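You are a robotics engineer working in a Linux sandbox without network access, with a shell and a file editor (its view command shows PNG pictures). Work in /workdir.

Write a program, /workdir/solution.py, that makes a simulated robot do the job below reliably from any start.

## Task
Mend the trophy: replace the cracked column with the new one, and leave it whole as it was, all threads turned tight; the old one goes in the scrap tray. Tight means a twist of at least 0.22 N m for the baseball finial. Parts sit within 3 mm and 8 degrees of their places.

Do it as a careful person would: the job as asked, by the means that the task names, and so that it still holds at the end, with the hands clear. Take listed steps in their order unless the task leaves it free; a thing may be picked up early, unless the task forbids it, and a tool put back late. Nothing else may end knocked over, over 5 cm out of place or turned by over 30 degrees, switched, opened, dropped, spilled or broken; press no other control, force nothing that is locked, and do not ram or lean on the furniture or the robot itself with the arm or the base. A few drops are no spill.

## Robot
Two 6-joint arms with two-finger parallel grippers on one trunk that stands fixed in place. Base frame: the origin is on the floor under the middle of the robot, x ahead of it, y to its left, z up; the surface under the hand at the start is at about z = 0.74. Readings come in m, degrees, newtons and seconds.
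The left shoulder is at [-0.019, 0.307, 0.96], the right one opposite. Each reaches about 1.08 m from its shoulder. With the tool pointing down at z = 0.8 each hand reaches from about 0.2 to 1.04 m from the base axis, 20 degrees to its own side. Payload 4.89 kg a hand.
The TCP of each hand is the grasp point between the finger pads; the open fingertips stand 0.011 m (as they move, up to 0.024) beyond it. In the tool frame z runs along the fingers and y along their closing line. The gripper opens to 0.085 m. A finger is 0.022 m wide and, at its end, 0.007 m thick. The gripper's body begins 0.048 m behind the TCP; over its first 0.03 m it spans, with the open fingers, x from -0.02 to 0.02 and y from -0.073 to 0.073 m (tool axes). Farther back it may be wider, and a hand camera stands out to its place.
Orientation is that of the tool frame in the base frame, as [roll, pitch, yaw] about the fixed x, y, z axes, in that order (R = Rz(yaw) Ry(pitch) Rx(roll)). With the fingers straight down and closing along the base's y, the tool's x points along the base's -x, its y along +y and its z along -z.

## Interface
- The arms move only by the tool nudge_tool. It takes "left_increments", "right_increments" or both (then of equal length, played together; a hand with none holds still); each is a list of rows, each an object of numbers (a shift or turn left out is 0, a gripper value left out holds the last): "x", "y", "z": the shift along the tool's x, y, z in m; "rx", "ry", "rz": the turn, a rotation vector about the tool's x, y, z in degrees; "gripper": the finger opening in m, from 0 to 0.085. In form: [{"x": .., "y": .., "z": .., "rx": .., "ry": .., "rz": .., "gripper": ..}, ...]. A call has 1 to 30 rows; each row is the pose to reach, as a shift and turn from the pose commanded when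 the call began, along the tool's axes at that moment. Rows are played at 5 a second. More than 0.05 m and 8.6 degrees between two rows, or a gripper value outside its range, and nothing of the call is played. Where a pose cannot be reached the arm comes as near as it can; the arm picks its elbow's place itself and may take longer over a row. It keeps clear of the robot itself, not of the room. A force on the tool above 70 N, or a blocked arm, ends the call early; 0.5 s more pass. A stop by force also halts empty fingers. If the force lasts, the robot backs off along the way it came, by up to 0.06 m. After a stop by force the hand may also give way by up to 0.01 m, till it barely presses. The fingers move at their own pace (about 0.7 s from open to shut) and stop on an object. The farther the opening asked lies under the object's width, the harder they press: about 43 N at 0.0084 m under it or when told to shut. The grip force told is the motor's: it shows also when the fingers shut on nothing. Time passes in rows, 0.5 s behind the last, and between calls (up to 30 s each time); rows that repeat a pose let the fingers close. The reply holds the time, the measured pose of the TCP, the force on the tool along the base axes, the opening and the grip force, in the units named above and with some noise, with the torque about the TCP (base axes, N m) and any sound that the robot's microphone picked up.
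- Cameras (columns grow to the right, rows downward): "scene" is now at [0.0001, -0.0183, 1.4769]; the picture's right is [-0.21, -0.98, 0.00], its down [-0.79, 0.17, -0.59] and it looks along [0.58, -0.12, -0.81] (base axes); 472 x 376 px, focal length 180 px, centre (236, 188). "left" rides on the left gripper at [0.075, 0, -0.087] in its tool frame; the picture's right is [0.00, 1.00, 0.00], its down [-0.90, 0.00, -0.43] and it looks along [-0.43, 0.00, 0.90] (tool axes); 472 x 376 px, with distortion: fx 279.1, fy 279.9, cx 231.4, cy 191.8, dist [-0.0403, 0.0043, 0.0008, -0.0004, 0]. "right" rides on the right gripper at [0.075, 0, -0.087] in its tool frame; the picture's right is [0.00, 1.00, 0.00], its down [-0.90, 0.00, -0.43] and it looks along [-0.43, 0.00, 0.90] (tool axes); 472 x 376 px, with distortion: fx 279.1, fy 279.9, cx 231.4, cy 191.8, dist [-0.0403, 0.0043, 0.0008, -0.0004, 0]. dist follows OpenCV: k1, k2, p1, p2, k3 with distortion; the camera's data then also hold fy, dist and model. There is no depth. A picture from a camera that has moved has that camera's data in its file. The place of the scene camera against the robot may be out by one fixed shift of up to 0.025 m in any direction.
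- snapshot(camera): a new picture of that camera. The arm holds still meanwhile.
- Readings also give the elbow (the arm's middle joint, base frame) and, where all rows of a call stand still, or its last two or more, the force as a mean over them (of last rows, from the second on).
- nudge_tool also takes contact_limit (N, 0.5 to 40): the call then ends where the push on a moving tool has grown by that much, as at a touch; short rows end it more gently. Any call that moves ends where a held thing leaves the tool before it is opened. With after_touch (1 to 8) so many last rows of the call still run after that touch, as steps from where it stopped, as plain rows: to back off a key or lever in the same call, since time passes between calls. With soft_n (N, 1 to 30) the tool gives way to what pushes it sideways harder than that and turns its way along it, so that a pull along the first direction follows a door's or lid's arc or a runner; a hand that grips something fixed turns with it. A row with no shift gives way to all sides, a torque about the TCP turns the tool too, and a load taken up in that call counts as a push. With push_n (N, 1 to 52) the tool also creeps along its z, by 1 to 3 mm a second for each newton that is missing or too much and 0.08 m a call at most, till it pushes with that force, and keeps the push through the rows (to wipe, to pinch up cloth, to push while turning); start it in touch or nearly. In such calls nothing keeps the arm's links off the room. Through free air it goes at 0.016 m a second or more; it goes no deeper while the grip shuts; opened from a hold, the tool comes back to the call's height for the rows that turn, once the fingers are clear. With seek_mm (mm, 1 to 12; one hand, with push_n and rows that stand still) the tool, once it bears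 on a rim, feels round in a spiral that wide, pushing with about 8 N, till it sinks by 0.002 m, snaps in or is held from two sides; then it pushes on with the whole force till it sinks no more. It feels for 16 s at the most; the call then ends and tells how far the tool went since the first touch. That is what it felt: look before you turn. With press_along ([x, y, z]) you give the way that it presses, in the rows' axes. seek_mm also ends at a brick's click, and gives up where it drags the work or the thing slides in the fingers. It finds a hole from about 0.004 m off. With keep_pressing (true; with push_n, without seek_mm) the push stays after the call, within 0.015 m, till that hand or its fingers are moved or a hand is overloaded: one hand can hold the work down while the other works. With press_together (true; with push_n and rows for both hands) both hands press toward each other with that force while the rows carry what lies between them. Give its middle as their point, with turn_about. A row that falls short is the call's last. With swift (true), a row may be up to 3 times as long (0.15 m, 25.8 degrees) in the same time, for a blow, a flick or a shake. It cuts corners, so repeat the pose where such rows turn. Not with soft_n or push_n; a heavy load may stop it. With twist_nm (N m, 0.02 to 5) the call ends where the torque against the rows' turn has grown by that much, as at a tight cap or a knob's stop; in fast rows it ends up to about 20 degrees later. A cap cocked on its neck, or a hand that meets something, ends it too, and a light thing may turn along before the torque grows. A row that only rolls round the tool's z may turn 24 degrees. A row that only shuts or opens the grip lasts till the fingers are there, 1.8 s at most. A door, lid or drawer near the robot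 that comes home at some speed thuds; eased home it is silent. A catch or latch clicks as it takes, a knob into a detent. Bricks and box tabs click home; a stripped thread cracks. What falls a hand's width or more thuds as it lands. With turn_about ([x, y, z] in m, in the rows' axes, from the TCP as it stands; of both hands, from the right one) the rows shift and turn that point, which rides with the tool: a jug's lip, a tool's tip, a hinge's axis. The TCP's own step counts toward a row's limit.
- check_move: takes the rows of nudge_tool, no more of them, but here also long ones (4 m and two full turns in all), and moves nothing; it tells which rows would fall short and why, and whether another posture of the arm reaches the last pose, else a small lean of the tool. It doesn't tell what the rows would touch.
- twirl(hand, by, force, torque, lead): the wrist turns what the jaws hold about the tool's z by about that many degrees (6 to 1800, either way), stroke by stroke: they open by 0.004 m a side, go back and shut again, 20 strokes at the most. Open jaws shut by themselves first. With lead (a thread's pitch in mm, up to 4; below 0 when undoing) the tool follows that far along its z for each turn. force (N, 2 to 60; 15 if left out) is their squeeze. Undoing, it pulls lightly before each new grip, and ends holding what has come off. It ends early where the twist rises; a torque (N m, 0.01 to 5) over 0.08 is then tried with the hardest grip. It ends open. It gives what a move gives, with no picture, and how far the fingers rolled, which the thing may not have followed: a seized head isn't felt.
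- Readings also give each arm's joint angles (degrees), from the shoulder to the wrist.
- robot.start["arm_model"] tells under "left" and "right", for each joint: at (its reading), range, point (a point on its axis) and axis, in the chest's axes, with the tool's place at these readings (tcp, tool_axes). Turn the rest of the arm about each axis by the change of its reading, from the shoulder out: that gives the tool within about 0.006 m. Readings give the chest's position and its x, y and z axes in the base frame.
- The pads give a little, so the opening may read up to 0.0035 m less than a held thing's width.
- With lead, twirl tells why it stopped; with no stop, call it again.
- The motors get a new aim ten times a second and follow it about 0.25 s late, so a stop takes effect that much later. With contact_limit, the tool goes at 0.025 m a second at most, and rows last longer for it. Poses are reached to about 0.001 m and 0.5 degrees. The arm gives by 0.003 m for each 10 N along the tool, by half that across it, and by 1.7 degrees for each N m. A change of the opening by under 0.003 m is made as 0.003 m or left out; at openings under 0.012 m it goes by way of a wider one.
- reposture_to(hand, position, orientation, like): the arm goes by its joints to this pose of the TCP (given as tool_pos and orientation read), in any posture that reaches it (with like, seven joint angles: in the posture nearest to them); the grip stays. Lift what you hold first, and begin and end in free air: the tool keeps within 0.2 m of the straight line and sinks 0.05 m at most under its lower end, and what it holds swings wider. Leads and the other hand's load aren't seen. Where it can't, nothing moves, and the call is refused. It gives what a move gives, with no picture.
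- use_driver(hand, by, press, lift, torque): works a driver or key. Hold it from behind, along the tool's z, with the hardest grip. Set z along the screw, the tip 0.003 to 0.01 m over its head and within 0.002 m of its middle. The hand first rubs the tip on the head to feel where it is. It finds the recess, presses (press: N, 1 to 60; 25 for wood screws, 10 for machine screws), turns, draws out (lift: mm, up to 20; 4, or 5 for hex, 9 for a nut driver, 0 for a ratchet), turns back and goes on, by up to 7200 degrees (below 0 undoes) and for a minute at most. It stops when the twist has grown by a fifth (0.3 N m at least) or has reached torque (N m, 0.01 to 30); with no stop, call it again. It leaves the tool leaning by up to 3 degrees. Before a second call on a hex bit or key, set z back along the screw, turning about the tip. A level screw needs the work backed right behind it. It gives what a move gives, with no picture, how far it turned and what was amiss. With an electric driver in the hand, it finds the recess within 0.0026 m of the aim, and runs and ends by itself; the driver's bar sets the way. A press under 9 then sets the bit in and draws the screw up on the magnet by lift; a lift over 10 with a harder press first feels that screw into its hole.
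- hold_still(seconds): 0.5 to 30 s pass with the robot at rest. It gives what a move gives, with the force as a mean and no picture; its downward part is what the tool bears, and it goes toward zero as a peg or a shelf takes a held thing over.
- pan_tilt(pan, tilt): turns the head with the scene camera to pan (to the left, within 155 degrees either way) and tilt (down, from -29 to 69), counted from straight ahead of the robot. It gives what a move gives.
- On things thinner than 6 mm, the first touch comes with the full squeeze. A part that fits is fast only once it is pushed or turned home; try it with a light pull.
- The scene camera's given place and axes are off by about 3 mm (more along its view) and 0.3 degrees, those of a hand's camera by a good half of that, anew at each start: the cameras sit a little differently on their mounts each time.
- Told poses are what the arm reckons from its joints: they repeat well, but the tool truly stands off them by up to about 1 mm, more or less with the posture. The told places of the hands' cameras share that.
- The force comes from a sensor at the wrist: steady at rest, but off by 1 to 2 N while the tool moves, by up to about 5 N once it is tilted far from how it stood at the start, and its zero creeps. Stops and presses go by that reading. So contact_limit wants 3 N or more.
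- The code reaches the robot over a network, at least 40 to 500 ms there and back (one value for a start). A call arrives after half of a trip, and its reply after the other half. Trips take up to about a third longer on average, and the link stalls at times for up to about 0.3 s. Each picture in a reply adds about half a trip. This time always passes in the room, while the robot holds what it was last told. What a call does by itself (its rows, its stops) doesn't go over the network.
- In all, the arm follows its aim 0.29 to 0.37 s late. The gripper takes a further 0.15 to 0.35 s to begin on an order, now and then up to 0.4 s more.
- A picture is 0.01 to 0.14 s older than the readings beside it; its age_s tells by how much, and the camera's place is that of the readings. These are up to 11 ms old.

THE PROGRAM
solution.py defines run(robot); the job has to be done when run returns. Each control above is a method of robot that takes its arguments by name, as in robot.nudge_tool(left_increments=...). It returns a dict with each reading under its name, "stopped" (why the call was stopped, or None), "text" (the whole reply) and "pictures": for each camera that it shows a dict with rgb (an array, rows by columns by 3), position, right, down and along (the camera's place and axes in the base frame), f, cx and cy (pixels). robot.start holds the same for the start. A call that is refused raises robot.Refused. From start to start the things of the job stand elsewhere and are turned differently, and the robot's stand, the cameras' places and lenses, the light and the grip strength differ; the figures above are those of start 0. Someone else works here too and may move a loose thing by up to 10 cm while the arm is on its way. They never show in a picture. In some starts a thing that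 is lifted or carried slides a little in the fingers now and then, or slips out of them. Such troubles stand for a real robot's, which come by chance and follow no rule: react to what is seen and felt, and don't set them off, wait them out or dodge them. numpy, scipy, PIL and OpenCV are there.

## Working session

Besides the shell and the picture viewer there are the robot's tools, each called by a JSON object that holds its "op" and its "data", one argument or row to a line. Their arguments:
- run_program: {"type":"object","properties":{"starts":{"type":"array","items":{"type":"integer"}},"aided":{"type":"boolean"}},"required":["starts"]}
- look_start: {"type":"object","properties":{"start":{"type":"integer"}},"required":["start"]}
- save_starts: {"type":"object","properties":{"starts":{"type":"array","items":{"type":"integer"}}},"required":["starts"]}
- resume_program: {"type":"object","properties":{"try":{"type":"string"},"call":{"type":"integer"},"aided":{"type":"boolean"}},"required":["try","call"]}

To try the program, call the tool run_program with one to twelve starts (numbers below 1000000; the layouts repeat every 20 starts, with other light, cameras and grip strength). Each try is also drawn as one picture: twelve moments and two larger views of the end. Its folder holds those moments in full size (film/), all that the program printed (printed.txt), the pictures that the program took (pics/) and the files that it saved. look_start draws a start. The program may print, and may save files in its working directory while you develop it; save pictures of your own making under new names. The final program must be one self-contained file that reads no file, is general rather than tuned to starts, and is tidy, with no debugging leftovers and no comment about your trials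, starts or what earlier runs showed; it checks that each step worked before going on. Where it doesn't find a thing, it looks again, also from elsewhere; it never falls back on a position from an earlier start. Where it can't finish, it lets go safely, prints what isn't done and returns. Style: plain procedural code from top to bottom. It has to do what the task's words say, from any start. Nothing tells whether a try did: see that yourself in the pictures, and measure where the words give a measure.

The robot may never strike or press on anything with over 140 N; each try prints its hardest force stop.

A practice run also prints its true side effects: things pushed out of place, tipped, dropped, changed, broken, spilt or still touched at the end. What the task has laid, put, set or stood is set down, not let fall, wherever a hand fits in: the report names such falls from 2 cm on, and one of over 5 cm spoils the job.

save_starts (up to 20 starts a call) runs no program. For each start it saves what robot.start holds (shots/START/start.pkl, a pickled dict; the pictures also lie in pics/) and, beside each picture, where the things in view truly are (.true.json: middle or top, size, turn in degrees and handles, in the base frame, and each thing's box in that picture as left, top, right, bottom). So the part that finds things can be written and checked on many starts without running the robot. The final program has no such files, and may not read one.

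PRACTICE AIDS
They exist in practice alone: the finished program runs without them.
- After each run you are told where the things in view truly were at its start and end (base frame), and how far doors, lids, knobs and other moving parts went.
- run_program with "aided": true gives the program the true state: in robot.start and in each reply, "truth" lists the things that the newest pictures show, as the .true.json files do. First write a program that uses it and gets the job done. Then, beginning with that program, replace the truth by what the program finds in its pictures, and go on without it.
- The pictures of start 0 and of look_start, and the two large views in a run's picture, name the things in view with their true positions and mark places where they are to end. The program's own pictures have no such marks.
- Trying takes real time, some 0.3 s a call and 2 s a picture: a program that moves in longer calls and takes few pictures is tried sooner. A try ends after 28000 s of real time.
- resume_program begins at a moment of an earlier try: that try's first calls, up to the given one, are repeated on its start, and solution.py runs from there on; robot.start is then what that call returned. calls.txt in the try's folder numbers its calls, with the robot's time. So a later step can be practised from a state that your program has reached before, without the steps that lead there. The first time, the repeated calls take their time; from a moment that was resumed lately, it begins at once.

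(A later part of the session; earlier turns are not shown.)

{"op": "run_program", "data": {
  "starts": [0,1,2,3,4,5,6,7,8,9,10,11],
  "aided": true
}}

```text
start 0: the program ran to its end; ended at 392 s after 213 calls; force stops 0; side effects: bt deck is still touched; picture: runs/007_start0/film.png
truly, at the start (base frame, m): trophy base middle [0.503, -0.18, 0.849], turned -67.0 degrees; new column middle [0.511, -0.433, 0.775], turned 19.0 degrees; column ring middle [0.503, -0.18, 0.853], turned -67.0 degrees; marble disc middle [0.503, -0.18, 0.866], turned -67.0 degrees; cup riser middle [0.503, -0.18, 0.886], turned -67.0 degrees; trophy urn middle [0.503, -0.18, 0.923], turned -67.0 degrees; baseball finial middle [0.503, -0.18, 0.971], turned -67.0 degrees; cracked column middle [0.503, -0.18, 0.812], turned -67.0 degrees; scrap top [0.46, 0.19, 0.744], turned -90.0 degrees
truly, at the end (base frame, m): trophy base middle [0.503, -0.181, 0.849], turned -65.0 degrees; new column middle [0.503, -0.181, 0.812], turned -1.0 degrees; column ring middle [0.503, -0.181, 0.853], turned -84.0 degrees; marble disc middle [0.504, -0.181, 0.94], turned -24.0 degrees; cup riser middle [0.55, 0.01, 0.753], turned 166.0 degrees; trophy urn middle [0.57, -0.331, 0.764], turned -89.0 degrees; baseball finial middle [0.371, -0.03, 0.764], turned -55.0 degrees; cracked column middle [0.461, 0.19, 0.779], turned -26.0 degrees; scrap top [0.46, 0.19, 0.744], turned -90.0 degrees; trophy leaflet middle [0.766, -0.281, 0.873], turned -86.0 degrees; scrap tray middle [0.46, 0.19, 0.755], turned -90.0 degrees
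Not done: the marble disc does not go down the rod

start 1: the program ran to its end; ended at 195 s after 120 calls; force stops 0; side effects: none; picture: runs/007_start1/film.png
truly, at the start (base frame, m): trophy base middle [0.313, -0.101, 0.849], turned -121.0 degrees; new column middle [0.529, -0.001, 0.775], turned -43.0 degrees; marble disc middle [0.313, -0.101, 0.866], turned -121.0 degrees; cup riser middle [0.313, -0.101, 0.886], turned -121.0 degrees; trophy urn middle [0.313, -0.101, 0.923], turned -121.0 degrees; baseball finial middle [0.313, -0.101, 0.971], turned -121.0 degrees; cracked column middle [0.313, -0.101, 0.812], turned -121.0 degrees; scrap top [0.41, 0.24, 0.744], turned -90.0 degrees; trophy leaflet middle [0.737, -0.2, 0.873], turned -110.0 degrees
truly, at the end (base frame, m): 
Not done: lost the marble disc

start 2: the program crashed; ended at 348 s after 203 calls; force stops 0; side effects: none; picture: runs/007_start2/film.png
truly, at the start (base frame, m): trophy base middle [0.504, -0.028, 0.849], turned -77.0 degrees; new column middle [0.396, -0.395, 0.775], turned 83.0 degrees; column ring middle [0.504, -0.028, 0.853], turned -77.0 degrees; marble disc middle [0.504, -0.028, 0.866], turned -77.0 degrees; cup riser middle [0.504, -0.028, 0.886], turned -77.0 degrees; trophy urn middle [0.504, -0.028, 0.923], turned -77.0 degrees; baseball finial middle [0.504, -0.028, 0.971], turned -77.0 degrees; cracked column middle [0.504, -0.028, 0.812], turned -77.0 degrees; scrap top [0.41, 0.24, 0.744], turned -90.0 degrees; trophy leaflet middle [0.723, -0.085, 0.873], turned -95.0 degrees
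truly, at the end (base frame, m): trophy base middle [0.504, -0.028, 0.849], turned -77.0 degrees; new column middle [0.504, -0.028, 0.812], turned 172.0 degrees; column ring middle [0.503, -0.028, 0.853], turned -78.0 degrees; marble disc middle [0.529, -0.326, 0.747], turned -36.0 degrees; cup riser middle [0.37, 0.071, 0.753], turned -137.0 degrees; trophy urn middle [0.47, -0.23, 0.764], turned -169.0 degrees; baseball finial middle [0.33, -0.029, 0.764], turned -81.0 degrees; cracked column middle [0.409, 0.24, 0.779], turned -61.0 degrees; scrap top [0.41, 0.24, 0.744], turned -90.0 degrees; trophy leaflet middle [0.723, -0.085, 0.873], turned -95.0 degrees
Traceback (most recent call last):
  File "solution.py", line 807, in run
    put_on(name)
    ~~~~~~^^^^^^
  File "solution.py", line 724, in put_on
    bring_over_rod(heading)
    ~~~~~~~~~~~~~~^^^^^^^^^
  File "solution.py", line 715, in bring_over_rod
    follow([carry_pose(over_rod(), heading)])
    ~~~~~~^^^^^^^^^^^^^^^^^^^^^^^^^^^^^^^^^^^
  File "solution.py", line 205, in follow
    if play(rows, **options):
       ~~~~^^^^^^^^^^^^^^^^^
  File "solution.py", line 185, in play
    S.reply = S.robot.nudge_tool(right_increments=rows, **options)
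              ~~~~~~~~~~~~~~~~~~^^^^^^^^^^^^^^^^^^^^^^^^^^^^^^^^^^
Refused: row 1 steps farther than a row can; nothing moved

start 3: the program ran to its end; ended at 415 s after 216 calls; force stops 0; side effects: bt deck is still touched; picture: runs/007_start3/film.png
truly, at the start (base frame, m): trophy base middle [0.453, -0.159, 0.849], turned -98.0 degrees; new column middle [0.353, -0.371, 0.775], turned -22.0 degrees; column ring middle [0.453, -0.159, 0.853], turned -98.0 degrees; marble disc middle [0.453, -0.159, 0.866], turned -98.0 degrees; cup riser middle [0.453, -0.159, 0.886], turned -98.0 degrees; trophy urn middle [0.453, -0.159, 0.923], turned -98.0 degrees; baseball finial middle [0.453, -0.159, 0.971], turned -98.0 degrees; cracked column middle [0.453, -0.159, 0.812], turned -98.0 degrees; scrap top [0.41, 0.24, 0.744], turned -90.0 degrees; trophy leaflet middle [0.656, -0.214, 0.873], turned -88.0 degrees
truly, at the end (base frame, m): trophy base middle [0.452, -0.159, 0.849], turned -88.0 degrees; new column middle [0.452, -0.16, 0.812], turned 68.0 degrees; column ring middle [0.452, -0.159, 0.853], turned 43.0 degrees; marble disc middle [0.452, -0.159, 0.962], turned -138.0 degrees; cup riser middle [0.452, 0.03, 0.753], turned -140.0 degrees; trophy urn middle [0.29, -0.151, 0.764], turned -99.0 degrees; baseball finial middle [0.31, -0.01, 0.764], turned -80.0 degrees; cracked column middle [0.41, 0.24, 0.779], turned -79.0 degrees; scrap top [0.41, 0.24, 0.744], turned -90.0 degrees; trophy leaflet middle [0.656, -0.214, 0.873], turned -88.0 degrees
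Not done: the marble disc does not go down the rod

start 4: the program ran to its end; ended at 424 s after 259 calls; force stops 0; side effects: bt cup is still touched; picture: runs/007_start4/film.png
truly, at the start (base frame, m): trophy base middle [0.407, -0.303, 0.849], turned -23.0 degrees; new column middle [0.572, -0.429, 0.775], turned 74.0 degrees; column ring middle [0.407, -0.303, 0.853], turned -23.0 degrees; marble disc middle [0.407, -0.303, 0.866], turned -23.0 degrees; cup riser middle [0.407, -0.303, 0.886], turned -23.0 degrees; trophy urn middle [0.407, -0.303, 0.923], turned -23.0 degrees; baseball finial middle [0.407, -0.303, 0.971], turned -23.0 degrees; cracked column middle [0.407, -0.303, 0.812], turned -23.0 degrees; scrap top [0.46, 0.19, 0.744], turned -90.0 degrees
truly, at the end (base frame, m): trophy base middle [0.407, -0.302, 0.849], turned -22.0 degrees; new column middle [0.408, -0.302, 0.812], turned 15.0 degrees; column ring middle [0.407, -0.302, 0.853], turned -93.0 degrees; marble disc middle [0.407, -0.302, 0.866], turned -15.0 degrees; cup riser middle [0.407, -0.302, 0.886], turned 153.0 degrees; trophy urn middle [0.407, -0.303, 0.98], turned -26.0 degrees; baseball finial middle [0.55, -0.09, 0.764], turned -6.0 degrees; cracked column middle [0.459, 0.191, 0.779], turned -62.0 degrees; scrap top [0.46, 0.19, 0.744], turned -90.0 degrees; trophy leaflet middle [0.77, -0.133, 0.873], turned -106.0 degrees
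Not done: the trophy urn does not go down the rod

start 5: the program ran to its end; ended at 186 s after 104 calls; force stops 0; side effects: none; picture: runs/007_start5/film.png
truly, at the start (base frame, m): trophy base middle [0.604, -0.21, 0.849], turned -114.0 degrees; new column middle [0.448, -0.094, 0.775], turned 41.0 degrees; column ring middle [0.604, -0.21, 0.853], turned -114.0 degrees; marble disc middle [0.604, -0.21, 0.866], turned -114.0 degrees; cup riser middle [0.604, -0.21, 0.886], turned -114.0 degrees; trophy urn middle [0.604, -0.21, 0.923], turned -114.0 degrees; baseball finial middle [0.604, -0.21, 0.971], turned -114.0 degrees; cracked column middle [0.604, -0.21, 0.812], turned -114.0 degrees; scrap top [0.46, 0.24, 0.744], turned -90.0 degrees; scrap tray middle [0.46, 0.24, 0.755], turned -90.0 degrees
truly, at the end (base frame, m): trophy base middle [0.603, -0.21, 0.849], turned -111.0 degrees; new column middle [0.468, -0.11, 0.775], turned 117.0 degrees; marble disc middle [0.603, -0.21, 0.866], turned -111.0 degrees; trophy urn middle [0.411, -0.23, 0.764], turned -170.0 degrees; baseball finial middle [0.509, 0.031, 0.764], turned -102.0 degrees; cracked column middle [0.603, -0.21, 0.812], turned -111.0 degrees; scrap top [0.46, 0.24, 0.744], turned -90.0 degrees; scrap tray middle [0.46, 0.24, 0.755], turned -90.0 degrees; trophy leaflet middle [0.809, -0.028, 0.873], turned -88.0 degrees
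Not done: lost the cup riser

start 6: the program ran to its end; ended at 389 s after 210 calls; force stops 0; side effects: bt deck is still touched; picture: runs/007_start6/film.png
truly, at the start (base frame, m): trophy base middle [0.449, -0.081, 0.849], turned -135.0 degrees; new column middle [0.43, -0.262, 0.775], turned -63.0 degrees; column ring middle [0.449, -0.081, 0.853], turned -135.0 degrees; marble disc middle [0.449, -0.081, 0.866], turned -135.0 degrees; cup riser middle [0.449, -0.081, 0.886], turned -135.0 degrees; trophy urn middle [0.449, -0.081, 0.923], turned -135.0 degrees; baseball finial middle [0.449, -0.081, 0.971], turned -135.0 degrees; cracked column middle [0.449, -0.081, 0.812], turned -135.0 degrees; scrap top [0.46, 0.29, 0.744], turned -90.0 degrees; trophy leaflet middle [0.742, -0.003, 0.873], turned -83.0 degrees; scrap tray middle [0.46, 0.29, 0.755], turned -90.0 degrees
truly, at the end (base frame, m): trophy base middle [0.449, -0.081, 0.849], turned -135.0 degrees; new column middle [0.449, -0.081, 0.812], turned -23.0 degrees; column ring middle [0.449, -0.081, 0.853], turned -143.0 degrees; marble disc middle [0.45, -0.081, 0.94], turned -95.0 degrees; cup riser middle [0.45, 0.11, 0.753], turned 176.0 degrees; trophy urn middle [0.57, -0.31, 0.764], turned -180.0 degrees; baseball finial middle [0.311, 0.031, 0.764], turned -7.0 degrees; cracked column middle [0.46, 0.29, 0.779], turned -105.0 degrees; scrap top [0.46, 0.29, 0.744], turned -90.0 degrees; trophy leaflet middle [0.742, -0.003, 0.873], turned -83.0 degrees; scrap tray middle [0.46, 0.29, 0.755], turned -90.0 degrees
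Not done: the marble disc does not go down the rod

start 7: the program ran to its end; ended at 209 s after 101 calls; force stops 0; side effects: none; picture: runs/007_start7/film.png
truly, at the start (base frame, m): trophy base middle [0.35, -0.32, 0.849], turned -56.0 degrees; new column middle [0.475, -0.258, 0.775], turned 43.0 degrees; column ring middle [0.35, -0.32, 0.853], turned -56.0 degrees; marble disc middle [0.35, -0.32, 0.866], turned -56.0 degrees; cup riser middle [0.35, -0.32, 0.886], turned -56.0 degrees; trophy urn middle [0.35, -0.32, 0.923], turned -56.0 degrees; baseball finial middle [0.35, -0.32, 0.971], turned -56.0 degrees; cracked column middle [0.35, -0.32, 0.812], turned -56.0 degrees; scrap top [0.41, 0.09, 0.744], turned -90.0 degrees; scrap tray middle [0.41, 0.09, 0.755], turned -90.0 degrees
truly, at the end (base frame, m): trophy base middle [0.336, -0.323, 0.849], turned 119.0 degrees; new column middle [0.475, -0.258, 0.775], turned 43.0 degrees; column ring middle [0.336, -0.323, 0.853], turned 119.0 degrees; marble disc middle [0.336, -0.323, 0.866], turned 119.0 degrees; cup riser middle [0.336, -0.323, 0.886], turned 119.0 degrees; trophy urn middle [0.336, -0.323, 0.923], turned 119.0 degrees; baseball finial middle [0.336, -0.323, 0.971], turned 124.0 degrees; cracked column middle [0.336, -0.323, 0.812], turned 119.0 degrees; scrap top [0.41, 0.09, 0.744], turned -90.0 degrees; trophy leaflet middle [0.768, -0.274, 0.873], turned -89.0 degrees
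Not done: the finial does not come off

start 8: the program ran to its end; ended at 386 s after 235 calls; force stops 0; side effects: bt riser is still touched; picture: runs/007_start8/film.png
truly, at the start (base frame, m): trophy base middle [0.536, -0.069, 0.849], turned -122.0 degrees; new column middle [0.368, -0.292, 0.775], turned 115.0 degrees; column ring middle [0.536, -0.069, 0.853], turned -122.0 degrees; marble disc middle [0.536, -0.069, 0.866], turned -122.0 degrees; cup riser middle [0.536, -0.069, 0.886], turned -122.0 degrees; trophy urn middle [0.536, -0.069, 0.923], turned -122.0 degrees; baseball finial middle [0.536, -0.069, 0.971], turned -122.0 degrees; cracked column middle [0.536, -0.069, 0.812], turned -122.0 degrees; scrap top [0.46, 0.19, 0.744], turned -90.0 degrees
truly, at the end (base frame, m): trophy base middle [0.535, -0.068, 0.849], turned -120.0 degrees; new column middle [0.535, -0.068, 0.812], turned -175.0 degrees; column ring middle [0.535, -0.069, 0.853], turned -105.0 degrees; marble disc middle [0.535, -0.069, 0.866], turned -148.0 degrees; cup riser middle [0.535, -0.068, 0.945], turned -142.0 degrees; trophy urn middle [0.611, -0.25, 0.764], turned -169.0 degrees; baseball finial middle [0.391, 0.011, 0.764], turned -120.0 degrees; cracked column middle [0.46, 0.19, 0.779], turned -100.0 degrees; scrap top [0.46, 0.19, 0.744], turned -90.0 degrees; trophy leaflet middle [0.813, -0.052, 0.873], turned -79.0 degrees; scrap tray middle [0.46, 0.19, 0.755], turned -90.0 degrees
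Not done: the cup riser does not go down the rod

start 9: the program ran to its end; ended at 120 s after 68 calls; force stops 0; side effects: bt ball on the floor; picture: runs/007_start9/film.png
truly, at the start (base frame, m): trophy base middle [0.518, -0.105, 0.849], turned -113.0 degrees; new column middle [0.335, -0.24, 0.775], turned 63.0 degrees; column ring middle [0.518, -0.105, 0.853], turned -113.0 degrees; marble disc middle [0.518, -0.105, 0.866], turned -113.0 degrees; cup riser middle [0.518, -0.105, 0.886], turned -113.0 degrees; trophy urn middle [0.518, -0.105, 0.923], turned -113.0 degrees; baseball finial middle [0.518, -0.105, 0.971], turned -113.0 degrees; cracked column middle [0.518, -0.105, 0.812], turned -113.0 degrees; scrap top [0.46, 0.24, 0.744], turned -90.0 degrees; trophy leaflet middle [0.706, -0.129, 0.873], turned -89.0 degrees; scrap tray middle [0.46, 0.24, 0.755], turned -90.0 degrees
truly, at the end (base frame, m): trophy base middle [0.518, -0.105, 0.849], turned -113.0 degrees; new column middle [0.335, -0.24, 0.775], turned 63.0 degrees; column ring middle [0.518, -0.105, 0.853], turned -112.0 degrees; marble disc middle [0.518, -0.105, 0.866], turned -112.0 degrees; cup riser middle [0.518, -0.105, 0.886], turned -112.0 degrees; trophy urn middle [0.518, -0.105, 0.923], turned -112.0 degrees; cracked column middle [0.518, -0.105, 0.812], turned -112.0 degrees; scrap top [0.46, 0.24, 0.744], turned -90.0 degrees; scrap tray middle [0.46, 0.24, 0.755], turned -90.0 degrees; trophy leaflet middle [0.706, -0.129, 0.873], turned -89.0 degrees
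Not done: lost the baseball finial

start 10: the program ran to its end; ended at 184 s after 104 calls; force stops 0; side effects: none; picture: runs/007_start10/film.png
truly, at the start (base frame, m): trophy base middle [0.544, -0.128, 0.849], turned -113.0 degrees; new column middle [0.44, -0.251, 0.775], turned -77.0 degrees; column ring middle [0.544, -0.128, 0.853], turned -113.0 degrees; marble disc middle [0.544, -0.128, 0.866], turned -113.0 degrees; cup riser middle [0.544, -0.128, 0.886], turned -113.0 degrees; trophy urn middle [0.544, -0.128, 0.923], turned -113.0 degrees; baseball finial middle [0.544, -0.128, 0.971], turned -113.0 degrees; cracked column middle [0.544, -0.128, 0.812], turned -113.0 degrees; scrap top [0.51, 0.29, 0.744], turned -90.0 degrees
truly, at the end (base frame, m): trophy base middle [0.544, -0.129, 0.849], turned -112.0 degrees; new column middle [0.44, -0.251, 0.775], turned -77.0 degrees; marble disc middle [0.544, -0.129, 0.866], turned -112.0 degrees; cup riser middle [0.543, 0.001, 0.757], turned 82.0 degrees; cracked column middle [0.544, -0.129, 0.812], turned -112.0 degrees; scrap top [0.51, 0.29, 0.744], turned -90.0 degrees; scrap tray middle [0.51, 0.29, 0.755], turned -90.0 degrees; trophy leaflet middle [0.834, -0.004, 0.873], turned -89.0 degrees
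Not done: lost the cup riser

start 11: the program crashed; ended at 317 s after 188 calls; force stops 0; side effects: none; picture: runs/007_start11/film.png
truly, at the start (base frame, m): trophy base middle [0.383, -0.188, 0.849], turned -15.0 degrees; new column middle [0.473, -0.419, 0.775], turned 163.0 degrees; column ring middle [0.383, -0.188, 0.853], turned -15.0 degrees; marble disc middle [0.383, -0.188, 0.866], turned -15.0 degrees; cup riser middle [0.383, -0.188, 0.886], turned -15.0 degrees; trophy urn middle [0.383, -0.188, 0.923], turned -15.0 degrees; baseball finial middle [0.383, -0.188, 0.971], turned -15.0 degrees; cracked column middle [0.383, -0.188, 0.812], turned -15.0 degrees; scrap top [0.41, 0.19, 0.744], turned -90.0 degrees; scrap tray middle [0.41, 0.19, 0.755], turned -90.0 degrees; trophy leaflet middle [0.654, -0.145, 0.873], turned -101.0 degrees
truly, at the end (base frame, m): trophy base middle [0.383, -0.188, 0.849], turned -14.0 degrees; new column middle [0.383, -0.188, 0.812], turned -166.0 degrees; column ring middle [0.371, -0.497, 0.746], turned -176.0 degrees; marble disc middle [0.33, -0.349, 0.747], turned -153.0 degrees; cup riser middle [0.431, -0.029, 0.753], turned -40.0 degrees; trophy urn middle [0.27, -0.009, 0.764], turned 27.0 degrees; baseball finial middle [0.611, -0.469, 0.764], turned -45.0 degrees; cracked column middle [0.41, 0.19, 0.779], turned -19.0 degrees; scrap top [0.41, 0.19, 0.744], turned -90.0 degrees
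Traceback (most recent call last):
  File "solution.py", line 807, in run
    put_on(name)
    ~~~~~~^^^^^^
  File "solution.py", line 724, in put_on
    bring_over_rod(heading)
    ~~~~~~~~~~~~~~^^^^^^^^^
  File "solution.py", line 715, in bring_over_rod
    follow([carry_pose(over_rod(), heading)])
    ~~~~~~^^^^^^^^^^^^^^^^^^^^^^^^^^^^^^^^^^^
  File "solution.py", line 205, in follow
    if play(rows, **options):
       ~~~~^^^^^^^^^^^^^^^^^
  File "solution.py", line 185, in play
    S.reply = S.robot.nudge_tool(right_increments=rows, **options)
              ~~~~~~~~~~~~~~~~~~^^^^^^^^^^^^^^^^^^^^^^^^^^^^^^^^^^
Refused: row 1 steps farther than a row can; nothing moved
```

```bash
cd /workdir; for i in 0 3; do echo == $i; tail -32 runs/007_start$i/log.txt | cut -c1-330; done
```

```text
== 0
  play 370.4 real 1619 1 {'x': 0.0006, 'y': -0.0006, 'z': 0.0005}  | [0.5459, -0.5665, 0.8457, -40.0, 35.1] F [-1.3, 0.3, -1.1] T [-0.08, -0.17, 0.03] w 0.0845 0.0 j7 9.1 err [0.6, 0.0, 1.1] 
  play 374.5 real 1626 16 {'x': 0.046, 'z': 0.0655} {'contact_limit': 5} | [0.5453, -0.5664, 0.7649, -40.0, 35.1] F [-1.8, 0.5, -0.1] T [-0.05, -0.18, 0.05] w 0.0845 0.0 j7 9.0 err [-0.0, 0.1, 0.3] 
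LOOK 057_at_up_right_none
  play 376.7 real 1632 2 {'gripper': 0.046}  | [0.5453, -0.5664, 0.765, -40.0, 35.1] F [-1.77, 0.29, -0.03] T [-0.05, -0.19, 0.05] w 0.0567 40.5 j7 9.0 err [-0.0, 0.1, 0.4] 
width marble disc 0.0567
  play 378.4 real 1639 4 {'x': -0.0287, 'z': -0.0409}  | [0.5456, -0.5666, 0.8147, -40.0, 35.1] F [-1.0, 0.0, -2.7] T [-0.08, -0.18, 0.02] w 0.0567 40.9 j7 9.0 err [0.3, -0.1, 0.1] 
      = disc [0.55, -0.571, 0.797] y-74.0 t0
LOOK 058_up_right_marble-disc
grip marble disc [9.1, -0.5, 23.8] tilt 0
put_on marble disc 10.0 0.1047
route 19 -19
  play 383.4 real 1659 19 {'x': 0.1208, 'y': 0.2637, 'z': -0.3233, 'rx': -28.7431, 'ry': -0.0187, 'rz': -40.9125}  | [0.4975, -0.1814, 1.0099, 10.0426, 35.0001] F [-0.7, -0.4, -1.1] T [0.05, -0.05, 0.05] w 0.0567 40.8 j7 3.4 err [0.7, 0.1, 0.2] 
      = disc [0.503, -0.181, 0.992] y-24.0 t0
LOOK 059_over_high_right_marble-disc
grip marble disc [9.8, -0.5, 23.5] tilt 0
  play 384.8 real 1665 1 {'x': 0.0053, 'y': -0.0, 'z': 0.0083, 'rx': -0.0171, 'ry': 0.06, 'rz': 0.0328}  | [0.4973, -0.1815, 1.0004, 10.0426, 35.0001] F [-0.8, -1.0, -0.4] T [0.1, -0.01, 0.09] w 0.0567 39.8 j7 3.4 err [-0.2, -0.1, 0.5] 
      = disc [0.503, -0.181, 0.982] y-24.0 t0
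  play 385.8 real 1669 1 {'x': 0.0001, 'y': 0.0, 'z': 0.0005}  | [0.4974, -0.1815, 0.9999, 10.0426, 35.0001] F [-0.2, -0.6, -0.3] T [0.06, 0.05, 0.06] w 0.0567 40.8 j7 3.4 err [-0.3, -0.1, 0.5] 
LOOK 060_over_right_marble-disc
grip marble disc [9.7, -0.4, 23.6] tilt 0
  play 388.6 real 1682 8 {'x': 0.0172, 'z': 0.0246} {'contact_limit': 5} | [0.4979, -0.1816, 0.9698, 10.0426, 35.0001] F [-0.4, 0.0, -0.5] T [-0.01, 0.03, 0.03] w 0.0567 40.5 j7 3.4 err [0.2, -0.2, 0.4] 
      = disc [0.504, -0.181, 0.952] y-24.0 t0
LOOK 061_entered_right_marble-disc
  play 390.5 real 1690 18 {'x': 0.0516, 'z': 0.0736} {'contact_limit': 5} | [0.498, -0.1815, 0.9573, 10.0428, 34.9001] F [-2.2, 0.0, -1.7] T [0.0, -0.08, 0.0] w 0.0567 40.4 j7 3.3 err [0.3, -0.1, 0.0] STOP stopped in row 5 (right hand): the force on the tool changed by as much as was asked; the commanded pose now lies on the row
      | stopped in row 5 (right hand): the force on the tool changed by as much as was asked; the commanded pose now lies on the row's line, as far along as the tool got
      = disc [0.504, -0.181, 0.939] y-24.0 t1
left marble disc 0.0734
LOOK 062_seated_right_marble-disc
      = disc [0.504, -0.181, 0.94] y-24.0 t1
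TROUBLE the marble disc does not go down the rod
LOOK 063_trouble_scene_marble-disc
LOOK 064_trouble_right_marble-disc
== 3
  play 399.0 real 1726 2 {'gripper': 0.046}  | [0.4857, -0.5333, 0.7648, 30.0856, 34.9003] F [1.78, -0.39, 1.8] T [0.02, 0.34, 0.07] w 0.0536 33.7 j7 -81.5 err [0.6, -0.2, 0.3] 
      = disc [0.489, -0.532, 0.747] y-128.0 t0
width marble disc 0.0536
  play 400.8 real 1734 4 {'x': -0.0287, 'z': -0.041}  | [0.4856, -0.5331, 0.8149, 30.0856, 34.9003] F [1.6, -0.7, -0.4] T [0.08, 0.25, 0.07] w 0.0536 33.3 j7 -81.6 err [0.5, 0.0, 0.4] 
      = disc [0.488, -0.532, 0.797] y-128.0 t0
LOOK 058_up_right_marble-disc
grip marble disc [12.1, -0.2, 21.9] tilt 0
put_on marble disc 20.0 0.0663
route 19 -19
  play 406.1 real 1753 19 {'x': -0.2403, 'y': 0.3409, 'z': -0.0705, 'rx': 5.7944, 'ry': 0.0597, 'rz': 8.2969}  | [0.4504, -0.1594, 1.0092, 20.0572, 34.9001] F [1.3, 0.5, 1.0] T [-0.08, 0.32, -0.04] w 0.0536 34.0 j7 -3.5 err [0.9, 0.3, -0.7] 
      = disc [0.454, -0.158, 0.992] y-138.0 t0
LOOK 059_over_high_right_marble-disc
      = disc [0.454, -0.159, 0.992] y-138.0 t0
grip marble disc [11.0, -0.9, 21.9] tilt 0
  play 407.8 real 1759 1 {'x': 0.007, 'y': 0.0007, 'z': 0.0078, 'rx': 0.04, 'ry': 0.0001}  | [0.4487, -0.1592, 0.9998, 20.0572, 34.9001] F [1.5, -0.3, 0.3] T [0.03, 0.29, 0.05] w 0.0536 33.6 j7 -3.4 err [0.3, 0.2, 0.6] 
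      = disc [0.452, -0.158, 0.982] y-138.0 t0
  play 409.0 real 1763 1 {'x': 0.0006, 'y': -0.0, 'z': 0.0003}  | [0.4488, -0.1592, 0.9988, 20.0572, 34.9001] F [1.3, -0.2, 0.8] T [0.0, 0.3, 0.03] w 0.0536 34.2 j7 -3.4 err [0.7, 0.3, 0.2] 
      = disc [0.452, -0.158, 0.981] y-138.0 t0
LOOK 060_over_right_marble-disc
grip marble disc [11.4, -0.0, 22.3] tilt 0
  play 411.8 real 1772 8 {'x': 0.0172, 'z': 0.0246} {'contact_limit': 5} | [0.4497, -0.1595, 0.9798, 20.0571, 34.8001] F [0.6, -0.9, 1.2] T [-0.01, 0.3, 0.01] w 0.0536 33.5 j7 -3.5 err [1.6, 0.0, 0.0] STOP stopped in row 7 (right hand): the force on the tool changed by as much as was asked; the commanded pose now lies on the row
      | stopped in row 7 (right hand): the force on the tool changed by as much as was asked; the commanded pose now lies on the row's line, as far along as the tool got
      = disc [0.453, -0.159, 0.962] y-138.0 t0
LOOK 061_entered_right_marble-disc
      = disc [0.452, -0.159, 0.962] y-138.0 t0
  play 413.6 real 1780 20 {'x': 0.0572, 'z': 0.082} {'contact_limit': 5} | [0.4495, -0.1597, 0.9797, 20.0572, 34.9001] F [1.6, -0.6, -0.7] T [0.1, 0.22, 0.05] w 0.0536 33.8 j7 -3.5 err [1.4, -0.2, 0.0] STOP stopped in row 2 (right hand): the force on the tool changed by as much as was asked; the commanded pose now lies on the ro
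      | stopped in row 2 (right hand): the force on the tool changed by as much as was asked; the commanded pose now lies on the row's line, as far along as the tool got
left marble disc 0.0959
LOOK 062_seated_right_marble-disc
TROUBLE the marble disc does not go down the rod
LOOK 063_trouble_scene_marble-disc
LOOK 064_trouble_right_marble-disc
```

```bash
cd /workdir && for i in 0 1 2 3 4 5 6 7 8 9 10 11; do echo == $i; grep "STOP" runs/007_start$i/log.txt | sed -e 's/real [0-9]* //' -e 's/the force on the tool changed by as much as was asked.*/FORCE/' -e 's/stopped in//' -e 's/(right hand)//' -e "s/{'contact_limit': \([0-9]*\)}/CL\1/" | awk '{print}' | sed -e 's/ T \[[^]]*\]//' -e 's/ j7 [-0-9.]*//' | cut -c1-250 | grep -v CL4; done
```

```text
== 0
  play 327.0 30 {'x': 0.098, 'z': 0.1405} CL5 | [0.4965, -0.1833, 0.8372, 20.1, 34.9] F [-0.3, -0.4, 0.7] w 0.0389 42.3 err [0.4, 0.6, 0.0] STOP  row 30 : FORCE
  play 358.6 21 {'x': 0.0581, 'z': 0.0839} CL5 | [0.497, -0.1804, 0.8739, -0.1429, 34.8001] F [-0.2, -0.9, 0.9] w 0.0497 42.7 err [0.6, 0.5, 0.0] STOP  row 21 : FORCE
  play 390.5 18 {'x': 0.0516, 'z': 0.0736} CL5 | [0.498, -0.1815, 0.9573, 10.0428, 34.9001] F [-2.2, 0.0, -1.7] w 0.0567 40.4 err [0.3, -0.1, 0.0] STOP  row 5 : FORCE
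== 1
  play 194.6 23 {'x': -0.0916, 'y': -0.0137, 'z': 0.294, 'rx': -57.3418, 'ry': 0.0446, 'rz': -82.0031}  | [0.5509, -0.1148, 1.0499, 100.0721, 35.0006] F [-1.0, 1.0, 1.3] w 0.046 0.0 err [0.0, 0.0, 0.0] STOP  row 17 : the held thing left the tool; the
== 2
  play 294.8 30 {'x': 0.0973, 'z': 0.14} CL5 | [0.4968, -0.0288, 0.8368, 10.2, 34.8] F [1.1, 2.4, 0.7] w 0.04 36.4 err [0.3, 0.6, 0.0] STOP  row 30 : FORCE
  play 325.7 21 {'x': 0.0584, 'z': 0.0831} CL5 | [0.4973, -0.0319, 0.8738, 30.0425, 35.1001] F [1.1, 1.5, 0.3] w 0.0472 41.0 err [-0.1, -0.2, 0.0] STOP  row 21 : FORCE
  play 347.2 19 {'x': -0.0245, 'y': 0.3446, 'z': -0.222, 'rx': -23.0253, 'ry': 0.0041, 'rz': -32.6949}  | [0.528, -0.2586, 1.0596, 4.6426, 35.0001] F [0.1, 1.9, 0.2] w 0.0444 0.1 err [0.0, 0.0, 0.0] STOP  row 11 : the held thing left the tool; the co
== 3
  play 342.6 30 {'x': 0.0992, 'z': 0.1401} CL5 | [0.4445, -0.1596, 0.8377, 0.2, 35.3] F [2.0, 0.9, 1.9] w 0.0389 35.1 err [0.1, -0.0, 0.0] STOP  row 30 : FORCE
  play 380.5 21 {'x': 0.0593, 'z': 0.085} CL5 | [0.4521, -0.1666, 0.8737, 89.8572, 34.9001] F [0.6, -1.0, 1.0] w 0.05 42.9 err [0.4, 0.1, 0.0] STOP  row 21 : FORCE
  play 411.8 8 {'x': 0.0172, 'z': 0.0246} CL5 | [0.4497, -0.1595, 0.9798, 20.0571, 34.8001] F [0.6, -0.9, 1.2] w 0.0536 33.5 err [1.6, 0.0, 0.0] STOP  row 7 : FORCE
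  play 413.6 20 {'x': 0.0572, 'z': 0.082} CL5 | [0.4495, -0.1597, 0.9797, 20.0572, 34.9001] F [1.6, -0.6, -0.7] w 0.0536 33.8 err [1.4, -0.2, 0.0] STOP  row 2 : FORCE
== 4
  play 298.8 30 {'x': 0.0989, 'z': 0.1417} CL5 | [0.4031, -0.2962, 0.8373, -50.1, 34.9] F [0.4, -1.4, -0.8] w 0.0393 33.8 err [0.2, -0.3, 0.0] STOP  row 30 : FORCE
  play 330.1 21 {'x': 0.0587, 'z': 0.0835} CL5 | [0.4026, -0.2969, 0.8732, -49.8575, 35.1001] F [0.5, -1.0, -0.2] w 0.0502 40.9 err [0.0, -0.2, 0.0] STOP  row 21 : FORCE
  play 360.5 18 {'x': 0.0512, 'z': 0.0726} CL5 | [0.408, -0.296, 0.8844, -100.0424, 35.2001] F [1.4, 0.3, 1.1] w 0.0578 40.3 err [-0.1, -0.2, 0.0] STOP  row 18 : FORCE
  play 396.8 16 {'x': 0.0436, 'z': 0.0618} CL5 | [0.4125, -0.3076, 0.9027, 130.0275, 35.1006] F [-0.2, 1.3, 1.0] w 0.037 40.3 err [-0.3, -0.3, 0.0] STOP  row 16 : FORCE
  play 422.3 8 {'x': 0.0001, 'z': 0.03} CL5 | [0.4069, -0.3029, 0.9982, -21.8997, 0.1] F [0.8, -0.1, 0.0] w 0.0564 40.5 err [0.5, -0.3, 0.0] STOP  row 7 : FORCE
  play 423.6 13 {'x': 0.0001, 'z': 0.0615} CL5 | [0.4067, -0.3036, 0.9971, -21.8997, 0.2] F [0.9, -0.2, -0.1] w 0.0564 41.4 err [0.3, -1.0, 0.0] STOP  row 2 : FORCE
== 5
  play 184.2 18 {'x': 0.2679, 'y': 0.2738, 'z': 0.0577, 'rx': -17.1364, 'ry': -0.0306, 'rz': -24.5474}  | [0.3629, 0.0253, 0.8637, 40.0431, 34.7001] F [-2.7, 0.4, -2.3] w 0.0279 0.0 err [0.0, 0.0, 0.0] STOP  row 17 : the held thing left the tool; the
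== 6
  play 321.4 30 {'x': 0.0986, 'z': 0.1413} CL5 | [0.4428, -0.081, 0.8373, -0.0, 34.9] F [2.2, 0.2, 2.8] w 0.0388 36.6 err [0.2, -0.0, 0.0] STOP  row 30 : FORCE
  play 356.8 21 {'x': 0.0591, 'z': 0.0831} CL5 | [0.4428, -0.083, 0.8733, 20.2159, 35.4003] F [2.6, 0.1, 3.2] w 0.0477 36.5 err [0.1, 0.2, 0.0] STOP  row 21 : FORCE
  play 388.1 18 {'x': 0.0512, 'z': 0.0737} CL5 | [0.4451, -0.0846, 0.9578, 40.2, 34.8] F [2.5, 0.2, -0.3] w 0.058 45.0 err [0.3, 0.3, 0.0] STOP  row 5 : FORCE
== 7
== 8
  play 297.3 30 {'x': 0.0981, 'z': 0.1417} CL5 | [0.5273, -0.0685, 0.8376, -0.0292, 34.7006] F [0.5, -1.8, 1.1] w 0.0416 28.8 err [0.8, -0.5, 0.0] STOP  row 30 : FORCE
  play 329.1 21 {'x': 0.0585, 'z': 0.0829} CL5 | [0.5283, -0.0711, 0.8747, 20.0, 35.1] F [0.9, -2.0, 1.6] w 0.0483 27.7 err [0.6, -0.4, 0.0] STOP  row 21 : FORCE
  play 360.9 19 {'x': 0.0523, 'z': 0.0742} CL5 | [0.5299, -0.0701, 0.8841, 9.9, 35.2] F [1.2, -1.1, 0.4] w 0.0536 22.7 err [0.5, -0.3, 0.0] STOP  row 19 : FORCE
  play 385.1 16 {'x': 0.0434, 'z': 0.0624} CL5 | [0.5276, -0.0703, 0.9601, 10.1708, 34.7006] F [0.4, -0.5, 0.1] w 0.0376 24.9 err [0.0, -0.0, 0.0] STOP  row 5 : FORCE
== 9
  play 119.5 29 {'x': -0.1397, 'y': -0.0895, 'z': 0.2084, 'rx': -0.1906, 'ry': -0.0007, 'rz': 145.5357}  | [0.3709, -0.0293, 0.9698, 40.1, -0.1] F [-0.4, -0.2, 0.4] w 0.0229 0.1 err [0.0, 0.0, 0.0] STOP  row 26 : the held thing left the tool; the com
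== 10
  play 182.5 15 {'x': 0.1013, 'y': 0.2055, 'z': 0.1734, 'rx': -0.023, 'ry': -0.0602, 'rz': -0.0327}  | [0.4831, 0.067, 0.8321, 20.015, 35.1003] F [-0.1, -0.5, 0.6] w 0.028 0.0 err [0.0, 0.0, 0.0] STOP  row 15 : the held thing left the tool; the comma
== 11
  play 297.8 30 {'x': 0.1005, 'z': 0.1409} CL5 | [0.3833, -0.1953, 0.8375, 90.0579, 35.4001] F [0.4, 0.9, 1.8] w 0.0408 30.1 err [0.7, -0.2, 0.0] STOP  row 30 : FORCE
  play 316.9 18 {'x': -0.3642, 'y': 0.0931, 'z': 0.0156, 'rx': -22.919, 'ry': 0.0461, 'rz': -32.762}  | [0.3734, -0.4234, 1.0617, 81.1572, 34.9001] F [-0.4, 0.7, 0.2] w 0.0377 0.1 err [0.0, 0.0, 0.0] STOP  row 10 : the held thing left the tool; the c
```

```bash
cd /workdir && cat > lg.sh <<'EOF'
#!/bin/bash
sed -e 's/real [0-9]* //' -e 's/the force on the tool changed by as much as was asked.*/FORCE/' -e 's/stopped in//' -e 's/(right hand)//' -e "s/{'contact_limit': \([0-9.]*\)}/CL\1/" -e "s/'//g" -e 's/; the commanded pose.*//' | grep -v "^      |  row" | cut -c1-${1:-240}
EOF
chmod +x lg.sh; for i in 1 2 5 9 10 11; do echo == $i; grep -B9 -A6 "STOP.*left the tool" runs/007_start$i/log.txt | sed -e 's/ T \[[^]]*\]//' -e 's/ j7 [-0-9.]*//' -e 's/ err \[[^]]*\]//' | ./lg.sh 210; done
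```

```text
== 1
  play 185.2 2 {gripper: 0.046}  | [0.3077, -0.1006, 0.8845, -0.1, 35.0] F [0.51, 0.14, 0.47] w 0.0561 28.2 
      = column ring [0.313, -0.1, 0.853] y-121.0 t0; disc [0.313, -0.1, 0.866] y-121.0 t0
width marble disc 0.0561
  play 190.7 24 {x: -0.0665, y: -0.0001, z: -0.095} CL8 | [0.3079, -0.1014, 0.9998, -0.1, 34.9] F [0.9, 0.6, -1.6] w 0.0561 28.3 
      = disc [0.313, -0.101, 0.981] y-121.0 t0
LOOK 024_off_right_marble-disc
      = disc [0.313, -0.101, 0.982] y-121.0 t0
grip marble disc [10.0, 0.4, 23.3] tilt 0
route 23 -23
  play 194.6 23 {x: -0.0916, y: -0.0137, z: 0.294, rx: -57.3418, ry: 0.0446, rz: -82.0031}  | [0.5509, -0.1148, 1.0499, 100.0721, 35.0006] F [-1.0, 1.0, 1.3] w 0.046 0.0 STOP  row 17 : the held thing left the t
      | heard: thud
LOOK 025_before_down_right_marble-disc
LOOK 026_lost_scene_marble-disc
LOOK 027_lost_left_marble-disc
TROUBLE lost the marble disc
== 2
      = disc [0.55, -0.391, 0.747] y-36.0 t0
width marble disc 0.0545
  play 344.1 4 {x: -0.0287, y: -0.0001, z: -0.0409}  | [0.5441, -0.3894, 0.8146, -10.0147, 35.0003] F [-0.5, 2.0, 0.1] w 0.0545 41.3 
      = disc [0.551, -0.391, 0.797] y-36.0 t0
LOOK 058_up_right_marble-disc
      = disc [0.55, -0.391, 0.797] y-36.0 t0
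grip marble disc [9.1, -0.5, 23.6] tilt 0
put_on marble disc 30.0 0.1189
route 19 -19
  play 347.2 19 {x: -0.0245, y: 0.3446, z: -0.222, rx: -23.0253, ry: 0.0041, rz: -32.6949}  | [0.528, -0.2586, 1.0596, 4.6426, 35.0001] F [0.1, 1.9, 0.2] w 0.0444 0.1 STOP  row 11 : the held thing left the tool
      | heard: thud
      = disc [0.529, -0.326, 0.747] y-36.0 t0
LOOK 059_over_high_right_marble-disc
== 5
  play 171.8 6 {x: 0.0172, y: -0.0, z: 0.0246} CL5 | [0.5959, -0.2116, 0.8997, 10.0574, 35.0001] F [-3.2, 0.8, -1.9] w 0.066 0.2 
  play 172.8 1 {x: -0.0003, y: 0.0003, z: -0.0008}  | [0.5956, -0.2117, 0.9011, 10.0574, 35.0001] F [-3.1, 0.8, -2.2] w 0.066 0.1 
  play 174.6 2 {gripper: 0.028}  | [0.5956, -0.2117, 0.9012, 10.0574, 35.0001] F [-3.06, 0.7, -2.04] w 0.0381 37.3 
width cup riser 0.0381
  play 179.7 21 {x: -0.0584, y: 0.0001, z: -0.0836} CL8 | [0.5956, -0.2107, 1.0027, 10.0574, 35.0001] F [-3.2, 0.7, -2.8] w 0.0381 36.7 
      = riser [0.603, -0.21, 0.988] y-110.0 t0
LOOK 019_off_right_cup-riser
grip cup riser [9.8, -0.6, 26.9] tilt 0
route 18 -18
  play 184.2 18 {x: 0.2679, y: 0.2738, z: 0.0577, rx: -17.1364, ry: -0.0306, rz: -24.5474}  | [0.3629, 0.0253, 0.8637, 40.0431, 34.7001] F [-2.7, 0.4, -2.3] w 0.0279 0.0 STOP  row 17 : the held thing left the t
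      | heard: thud
      = new column [0.468, -0.11, 0.775] y117.0 t0; riser [0.402, -0.127, 0.756] y-89.0 t10
LOOK 020_before_down_right_cup-riser
      = riser [0.399, -0.124, 0.753] y-104.0 t0
LOOK 021_lost_scene_cup-riser
== 9
      = finial [0.518, -0.105, 0.979] y37.0 t0
  play 110.6 3 {z: -0.0015}  | [0.518, -0.1047, 0.9909, -174.4997, -0.1] F [-0.26, -0.03, -1.05] w 0.0335 31.2 
      = finial [0.519, -0.105, 0.981] y37.0 t0
  play 111.9 3 {z: -0.0015}  | [0.518, -0.1046, 0.9917, -174.4997, -0.1] F [-0.21, 0.04, -1.09] w 0.0335 30.8 
  play 113.7 5 {x: 0.0, z: -0.025} CL6 | [0.5182, -0.1053, 1.0174, -174.4997, -0.1] F [-0.2, -0.4, -1.3] w 0.0335 30.8 
      = finial [0.519, -0.105, 1.007] y37.0 t0
LOOK 009_off_right_baseball-finial
grip baseball finial [0.8, -0.1, 34.4] tilt 0
route 29 -29
  play 119.5 29 {x: -0.1397, y: -0.0895, z: 0.2084, rx: -0.1906, ry: -0.0007, rz: 145.5357}  | [0.3709, -0.0293, 0.9698, 40.1, -0.1] F [-0.4, -0.2, 0.4] w 0.0229 0.1 STOP  row 26 : the held thing left the tool
      | heard: thud, thud
      = finial [0.231, -0.127, 0.045] y100.0 t9
LOOK 010_before_down_right_baseball-finial
      = finial [0.24, -0.092, 0.127] y127.0 t73
LOOK 011_lost_scene_baseball-finial
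== 10
LOOK 018_near_off_right_none
  play 171.9 6 {x: 0.0172, z: 0.0246} CL5 | [0.5372, -0.1317, 0.9004, 20.015, 35.1003] F [-0.3, -0.7, -0.1] w 0.0659 0.0 
  play 173.7 2 {gripper: 0.028}  | [0.5371, -0.1318, 0.9005, 20.0575, 35.1001] F [-0.14, -0.75, 0.25] w 0.04 29.0 
width cup riser 0.04
  play 178.7 21 {x: -0.0586, z: -0.0835} CL8 | [0.5375, -0.1317, 1.0024, 20.015, 35.1003] F [0.4, -1.1, -0.8] w 0.04 28.8 
      = riser [0.545, -0.129, 0.988] y-112.0 t0
LOOK 019_off_right_cup-riser
grip cup riser [9.2, -0.1, 27.0] tilt 0
route 15 -15
  play 182.5 15 {x: 0.1013, y: 0.2055, z: 0.1734, rx: -0.023, ry: -0.0602, rz: -0.0327}  | [0.4831, 0.067, 0.8321, 20.015, 35.1003] F [-0.1, -0.5, 0.6] w 0.028 0.0 STOP  row 15 : the held thing left the tool
      | heard: thud
      = riser [0.543, 0.002, 0.757] y82.0 t105
LOOK 020_before_down_right_cup-riser
      = riser [0.543, 0.001, 0.757] y82.0 t105
LOOK 021_lost_scene_cup-riser
== 11
LOOK 048_at_up_right_none
  play 312.8 2 {gripper: 0.038}  | [0.3676, -0.5153, 0.7668, 70.0428, 34.9001] F [-0.14, 0.63, 0.94] w 0.046 22.2 
width column ring 0.046
  play 314.3 4 {x: -0.0287, y: -0.0, z: -0.041}  | [0.3677, -0.515, 0.8159, 70.0428, 34.9001] F [-0.4, 0.7, 0.0] w 0.046 21.9 
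      = column ring [0.37, -0.509, 0.795] y-177.0 t0
LOOK 049_up_right_column-ring
grip column ring [10.1, -0.1, 25.7] tilt 0
put_on column ring 110.0 0.1128
route 18 -18
  play 316.9 18 {x: -0.3642, y: 0.0931, z: 0.0156, rx: -22.919, ry: 0.0461, rz: -32.762}  | [0.3734, -0.4234, 1.0617, 81.1572, 34.9001] F [-0.4, 0.7, 0.2] w 0.0377 0.1 STOP  row 10 : the held thing left the too
      | heard: thud
      = column ring [0.371, -0.497, 0.748] y-176.0 t0
LOOK 050_over_high_right_column-ring
      = column ring [0.371, -0.497, 0.747] y-176.0 t0
```

```bash
cd /workdir && for i in 0 1 2 3 4 5 6 7 8 9 10 11; do echo == $i $(grep -c MOVED runs/007_start$i/log.txt); grep "^grip" runs/007_start$i/log.txt | awk '{n=$2" "$3; if(n!=p){printf "\n %s:",$3}; p=n; printf " (%s%s%s t%s)",$4,$5,$6,$8}' | tr -d '[]' | cut -c1-200; echo; done | head -120
```

```text
== 0 0

 finial: (-0.2,-0.2,34.2 t0) (0.1,0.1,35.2 t0)
 urn: (0.1,-0.5,41.4 t0) (0.7,-0.2,41.9 t0)
 riser: (9.4,-0.6,27.1 t0) (9.7,0.1,27.5 t0)
 disc: (9.7,0.2,23.8 t0) (9.2,-0.1,23.0 t0)
 ring: (9.0,-0.4,26.0 t0) (9.1,0.1,26.4 t0)
 column: (27.6,0.3,53.4 t0) (28.0,-0.4,53.8 t0)
 column: (28.2,-0.3,53.7 t0) (28.5,0.3,53.9 t0) (28.7,0.4,54.1 t0)
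 ring: (9.8,0.0,25.2 t0) (10.1,-0.1,26.1 t0) (10.9,-0.2,25.6 t0)
 disc: (9.1,-0.5,23.8 t0) (9.8,-0.5,23.5 t0) (9.7,-0.4,23.6 t0)

== 1 0

 finial: (0.2,-0.0,35.1 t0) (-0.1,0.8,35.1 t0)
 urn: (0.6,-0.0,42.2 t0) (0.1,0.4,41.2 t3)
 riser: (9.6,0.4,26.8 t0) (10.2,-0.1,27.4 t0)
 disc: (10.0,0.4,23.3 t0)

== 2 0

 finial: (0.3,0.5,33.8 t0) (-0.1,-0.0,34.0 t0)
 urn: (-0.2,-0.0,41.4 t0) (-0.6,0.2,42.5 t0)
 riser: (9.2,0.6,27.4 t0) (9.3,0.1,26.8 t0)
 disc: (9.0,-0.3,24.6 t0) (9.1,-0.2,24.2 t0)
 ring: (10.7,-0.2,25.8 t0) (10.5,-0.4,25.9 t0)
 column: (28.4,-0.7,54.0 t0) (28.0,-0.2,54.1 t0)
 column: (28.4,0.5,52.8 t0) (27.8,0.0,53.4 t0) (28.2,-0.3,54.1 t0)
 ring: (9.4,-0.2,25.4 t0) (9.6,-0.1,26.8 t0) (9.5,0.3,26.6 t0)
 disc: (9.1,-0.5,23.6 t0)

== 3 0

 finial: (-0.1,0.4,34.4 t0) (-0.3,0.1,35.3 t0)
 urn: (1.2,-0.2,41.8 t0) (0.5,-0.1,41.6 t0)
 riser: (9.2,-0.8,28.0 t1) (10.4,-1.6,28.4 t1)
 disc: (9.8,-0.5,24.1 t0) (9.9,-0.2,23.4 t0)
 ring: (10.0,0.1,25.4 t0) (9.8,-0.1,24.9 t0)
 column: (28.6,-0.0,54.0 t0) (28.9,0.1,53.7 t1)
 column: (29.0,-0.3,53.4 t0) (28.9,0.6,54.0 t0) (28.6,-0.4,54.1 t0)
 ring: (8.9,-0.1,25.6 t0) (9.6,-0.3,26.7 t0) (9.1,-0.2,25.4 t0)
 disc: (12.1,-0.2,21.9 t0) (11.0,-0.9,21.9 t0) (11.4,-0.0,22.3 t0)

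== 4 0

 finial: (0.7,0.7,35.0 t0) (0.7,0.1,35.0 t0)
 urn: (-0.6,-0.0,41.9 t0) (-0.8,-0.5,42.6 t0)
 riser: (8.8,-0.2,27.2 t0) (9.2,-0.0,28.3 t2)
 disc: (10.7,0.4,24.9 t0) (9.7,0.2,26.6 t1)
 ring: (8.7,0.0,26.0 t0) (9.6,0.2,26.6 t0)
 column: (28.8,0.2,53.9 t0) (29.1,-0.4,53.8 t0)
 column: (28.9,-0.1,53.6 t0) (28.2,-0.4,54.2 t0) (27.7,0.2,54.2 t0)
 ring: (9.2,-0.2,25.9 t0) (9.5,-0.0,25.5 t0) (9.5,0.3,25.7 t0)
 disc: (9.6,0.1,24.1 t0) (9.5,0.0,24.3 t0) (10.2,-0.0,25.1 t0)
 riser: (10.3,0.6,28.6 t3) (10.4,0.6,28.3 t3) (10.5,0.3,28.6 t3)
 urn: (0.8,0.2,42.0 t0) (-0.3,0.8,41.5 t4) (-0.1,0.7,41.7 t4)

== 5 0

 finial: (-0.7,-0.4,34.0 t2) (-0.8,0.1,34.4 t2)
 urn: (0.3,0.4,41.6 t0) (0.8,-0.2,42.5 t0)
 riser: (9.8,-0.6,26.9 t0)

== 6 0

 finial: (0.3,-0.1,35.0 t0) (-0.7,0.8,34.5 t0)
 urn: (-0.6,-0.2,41.9 t0) (-0.1,-0.7,41.8 t0)
 riser: (9.7,-0.0,27.0 t0) (9.9,-0.1,27.0 t0)
 disc: (9.9,0.0,23.7 t0) (10.2,-0.2,23.4 t0)
 ring: (9.8,-0.3,25.6 t0) (10.1,-0.3,25.9 t1)
 column: (28.6,0.0,53.2 t0) (28.2,-0.5,53.0 t0)
 column: (28.9,0.1,53.1 t0) (29.3,0.0,53.1 t0) (29.0,-0.1,53.0 t0)
 ring: (9.8,0.2,25.5 t0) (9.7,-0.1,25.1 t1) (9.5,0.2,25.1 t1)
 disc: (10.0,-0.2,23.4 t0) (9.7,0.3,24.0 t0) (9.7,0.1,24.3 t0)

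== 7 0

== 8 0

 finial: (0.3,-0.3,35.1 t0) (0.8,0.0,34.6 t0)
 urn: (0.9,0.4,41.9 t0) (1.6,0.9,41.7 t0)
 riser: (9.5,0.6,26.6 t0) (10.6,0.6,26.1 t0)
 disc: (9.5,0.6,23.5 t0) (9.8,-0.2,23.8 t0)
 ring: (10.4,0.1,25.7 t0) (10.6,0.6,25.9 t0)
 column: (28.2,0.6,53.6 t0) (28.9,0.6,53.6 t0)
 column: (28.2,0.0,53.5 t0) (27.8,0.1,54.4 t0) (28.1,0.0,53.9 t0)
 ring: (10.3,0.1,26.5 t0) (9.8,0.3,26.6 t0) (9.6,0.0,27.0 t0)
 disc: (10.7,0.6,23.1 t0) (10.8,0.8,24.3 t0) (10.0,0.6,23.9 t0)
 riser: (9.2,0.3,27.5 t0) (9.5,0.9,27.1 t0) (9.8,0.7,27.3 t0)

== 9 0

 finial: (0.8,-0.1,34.4 t0)

== 10 0

 finial: (-1.4,0.1,35.2 t1) (-0.4,-0.3,34.7 t1)
 urn: (-0.2,0.4,41.9 t0) (0.3,-0.4,42.0 t0)
 riser: (9.2,-0.1,27.0 t0)

== 11 0

 finial: (0.1,0.3,34.4 t1) (0.3,0.0,34.3 t1)
 urn: (1.3,-0.1,42.3 t0) (0.6,-0.3,41.5 t1)
 riser: (9.4,-0.9,28.5 t3) (9.0,-1.7,28.4 t3)
 disc: (9.3,-0.5,23.6 t0) (8.7,0.2,23.8 t0)
 ring: (9.8,0.3,26.2 t0) (9.6,-0.4,26.9 t2)
 column: (30.4,-0.0,56.4 t0) (30.4,0.1,56.5 t1)
 column: (28.1,-0.3,54.3 t0) (29.5,-0.2,53.8 t0) (28.9,-0.3,53.2 t0)
 ring: (10.1,-0.1,25.7 t0)
```

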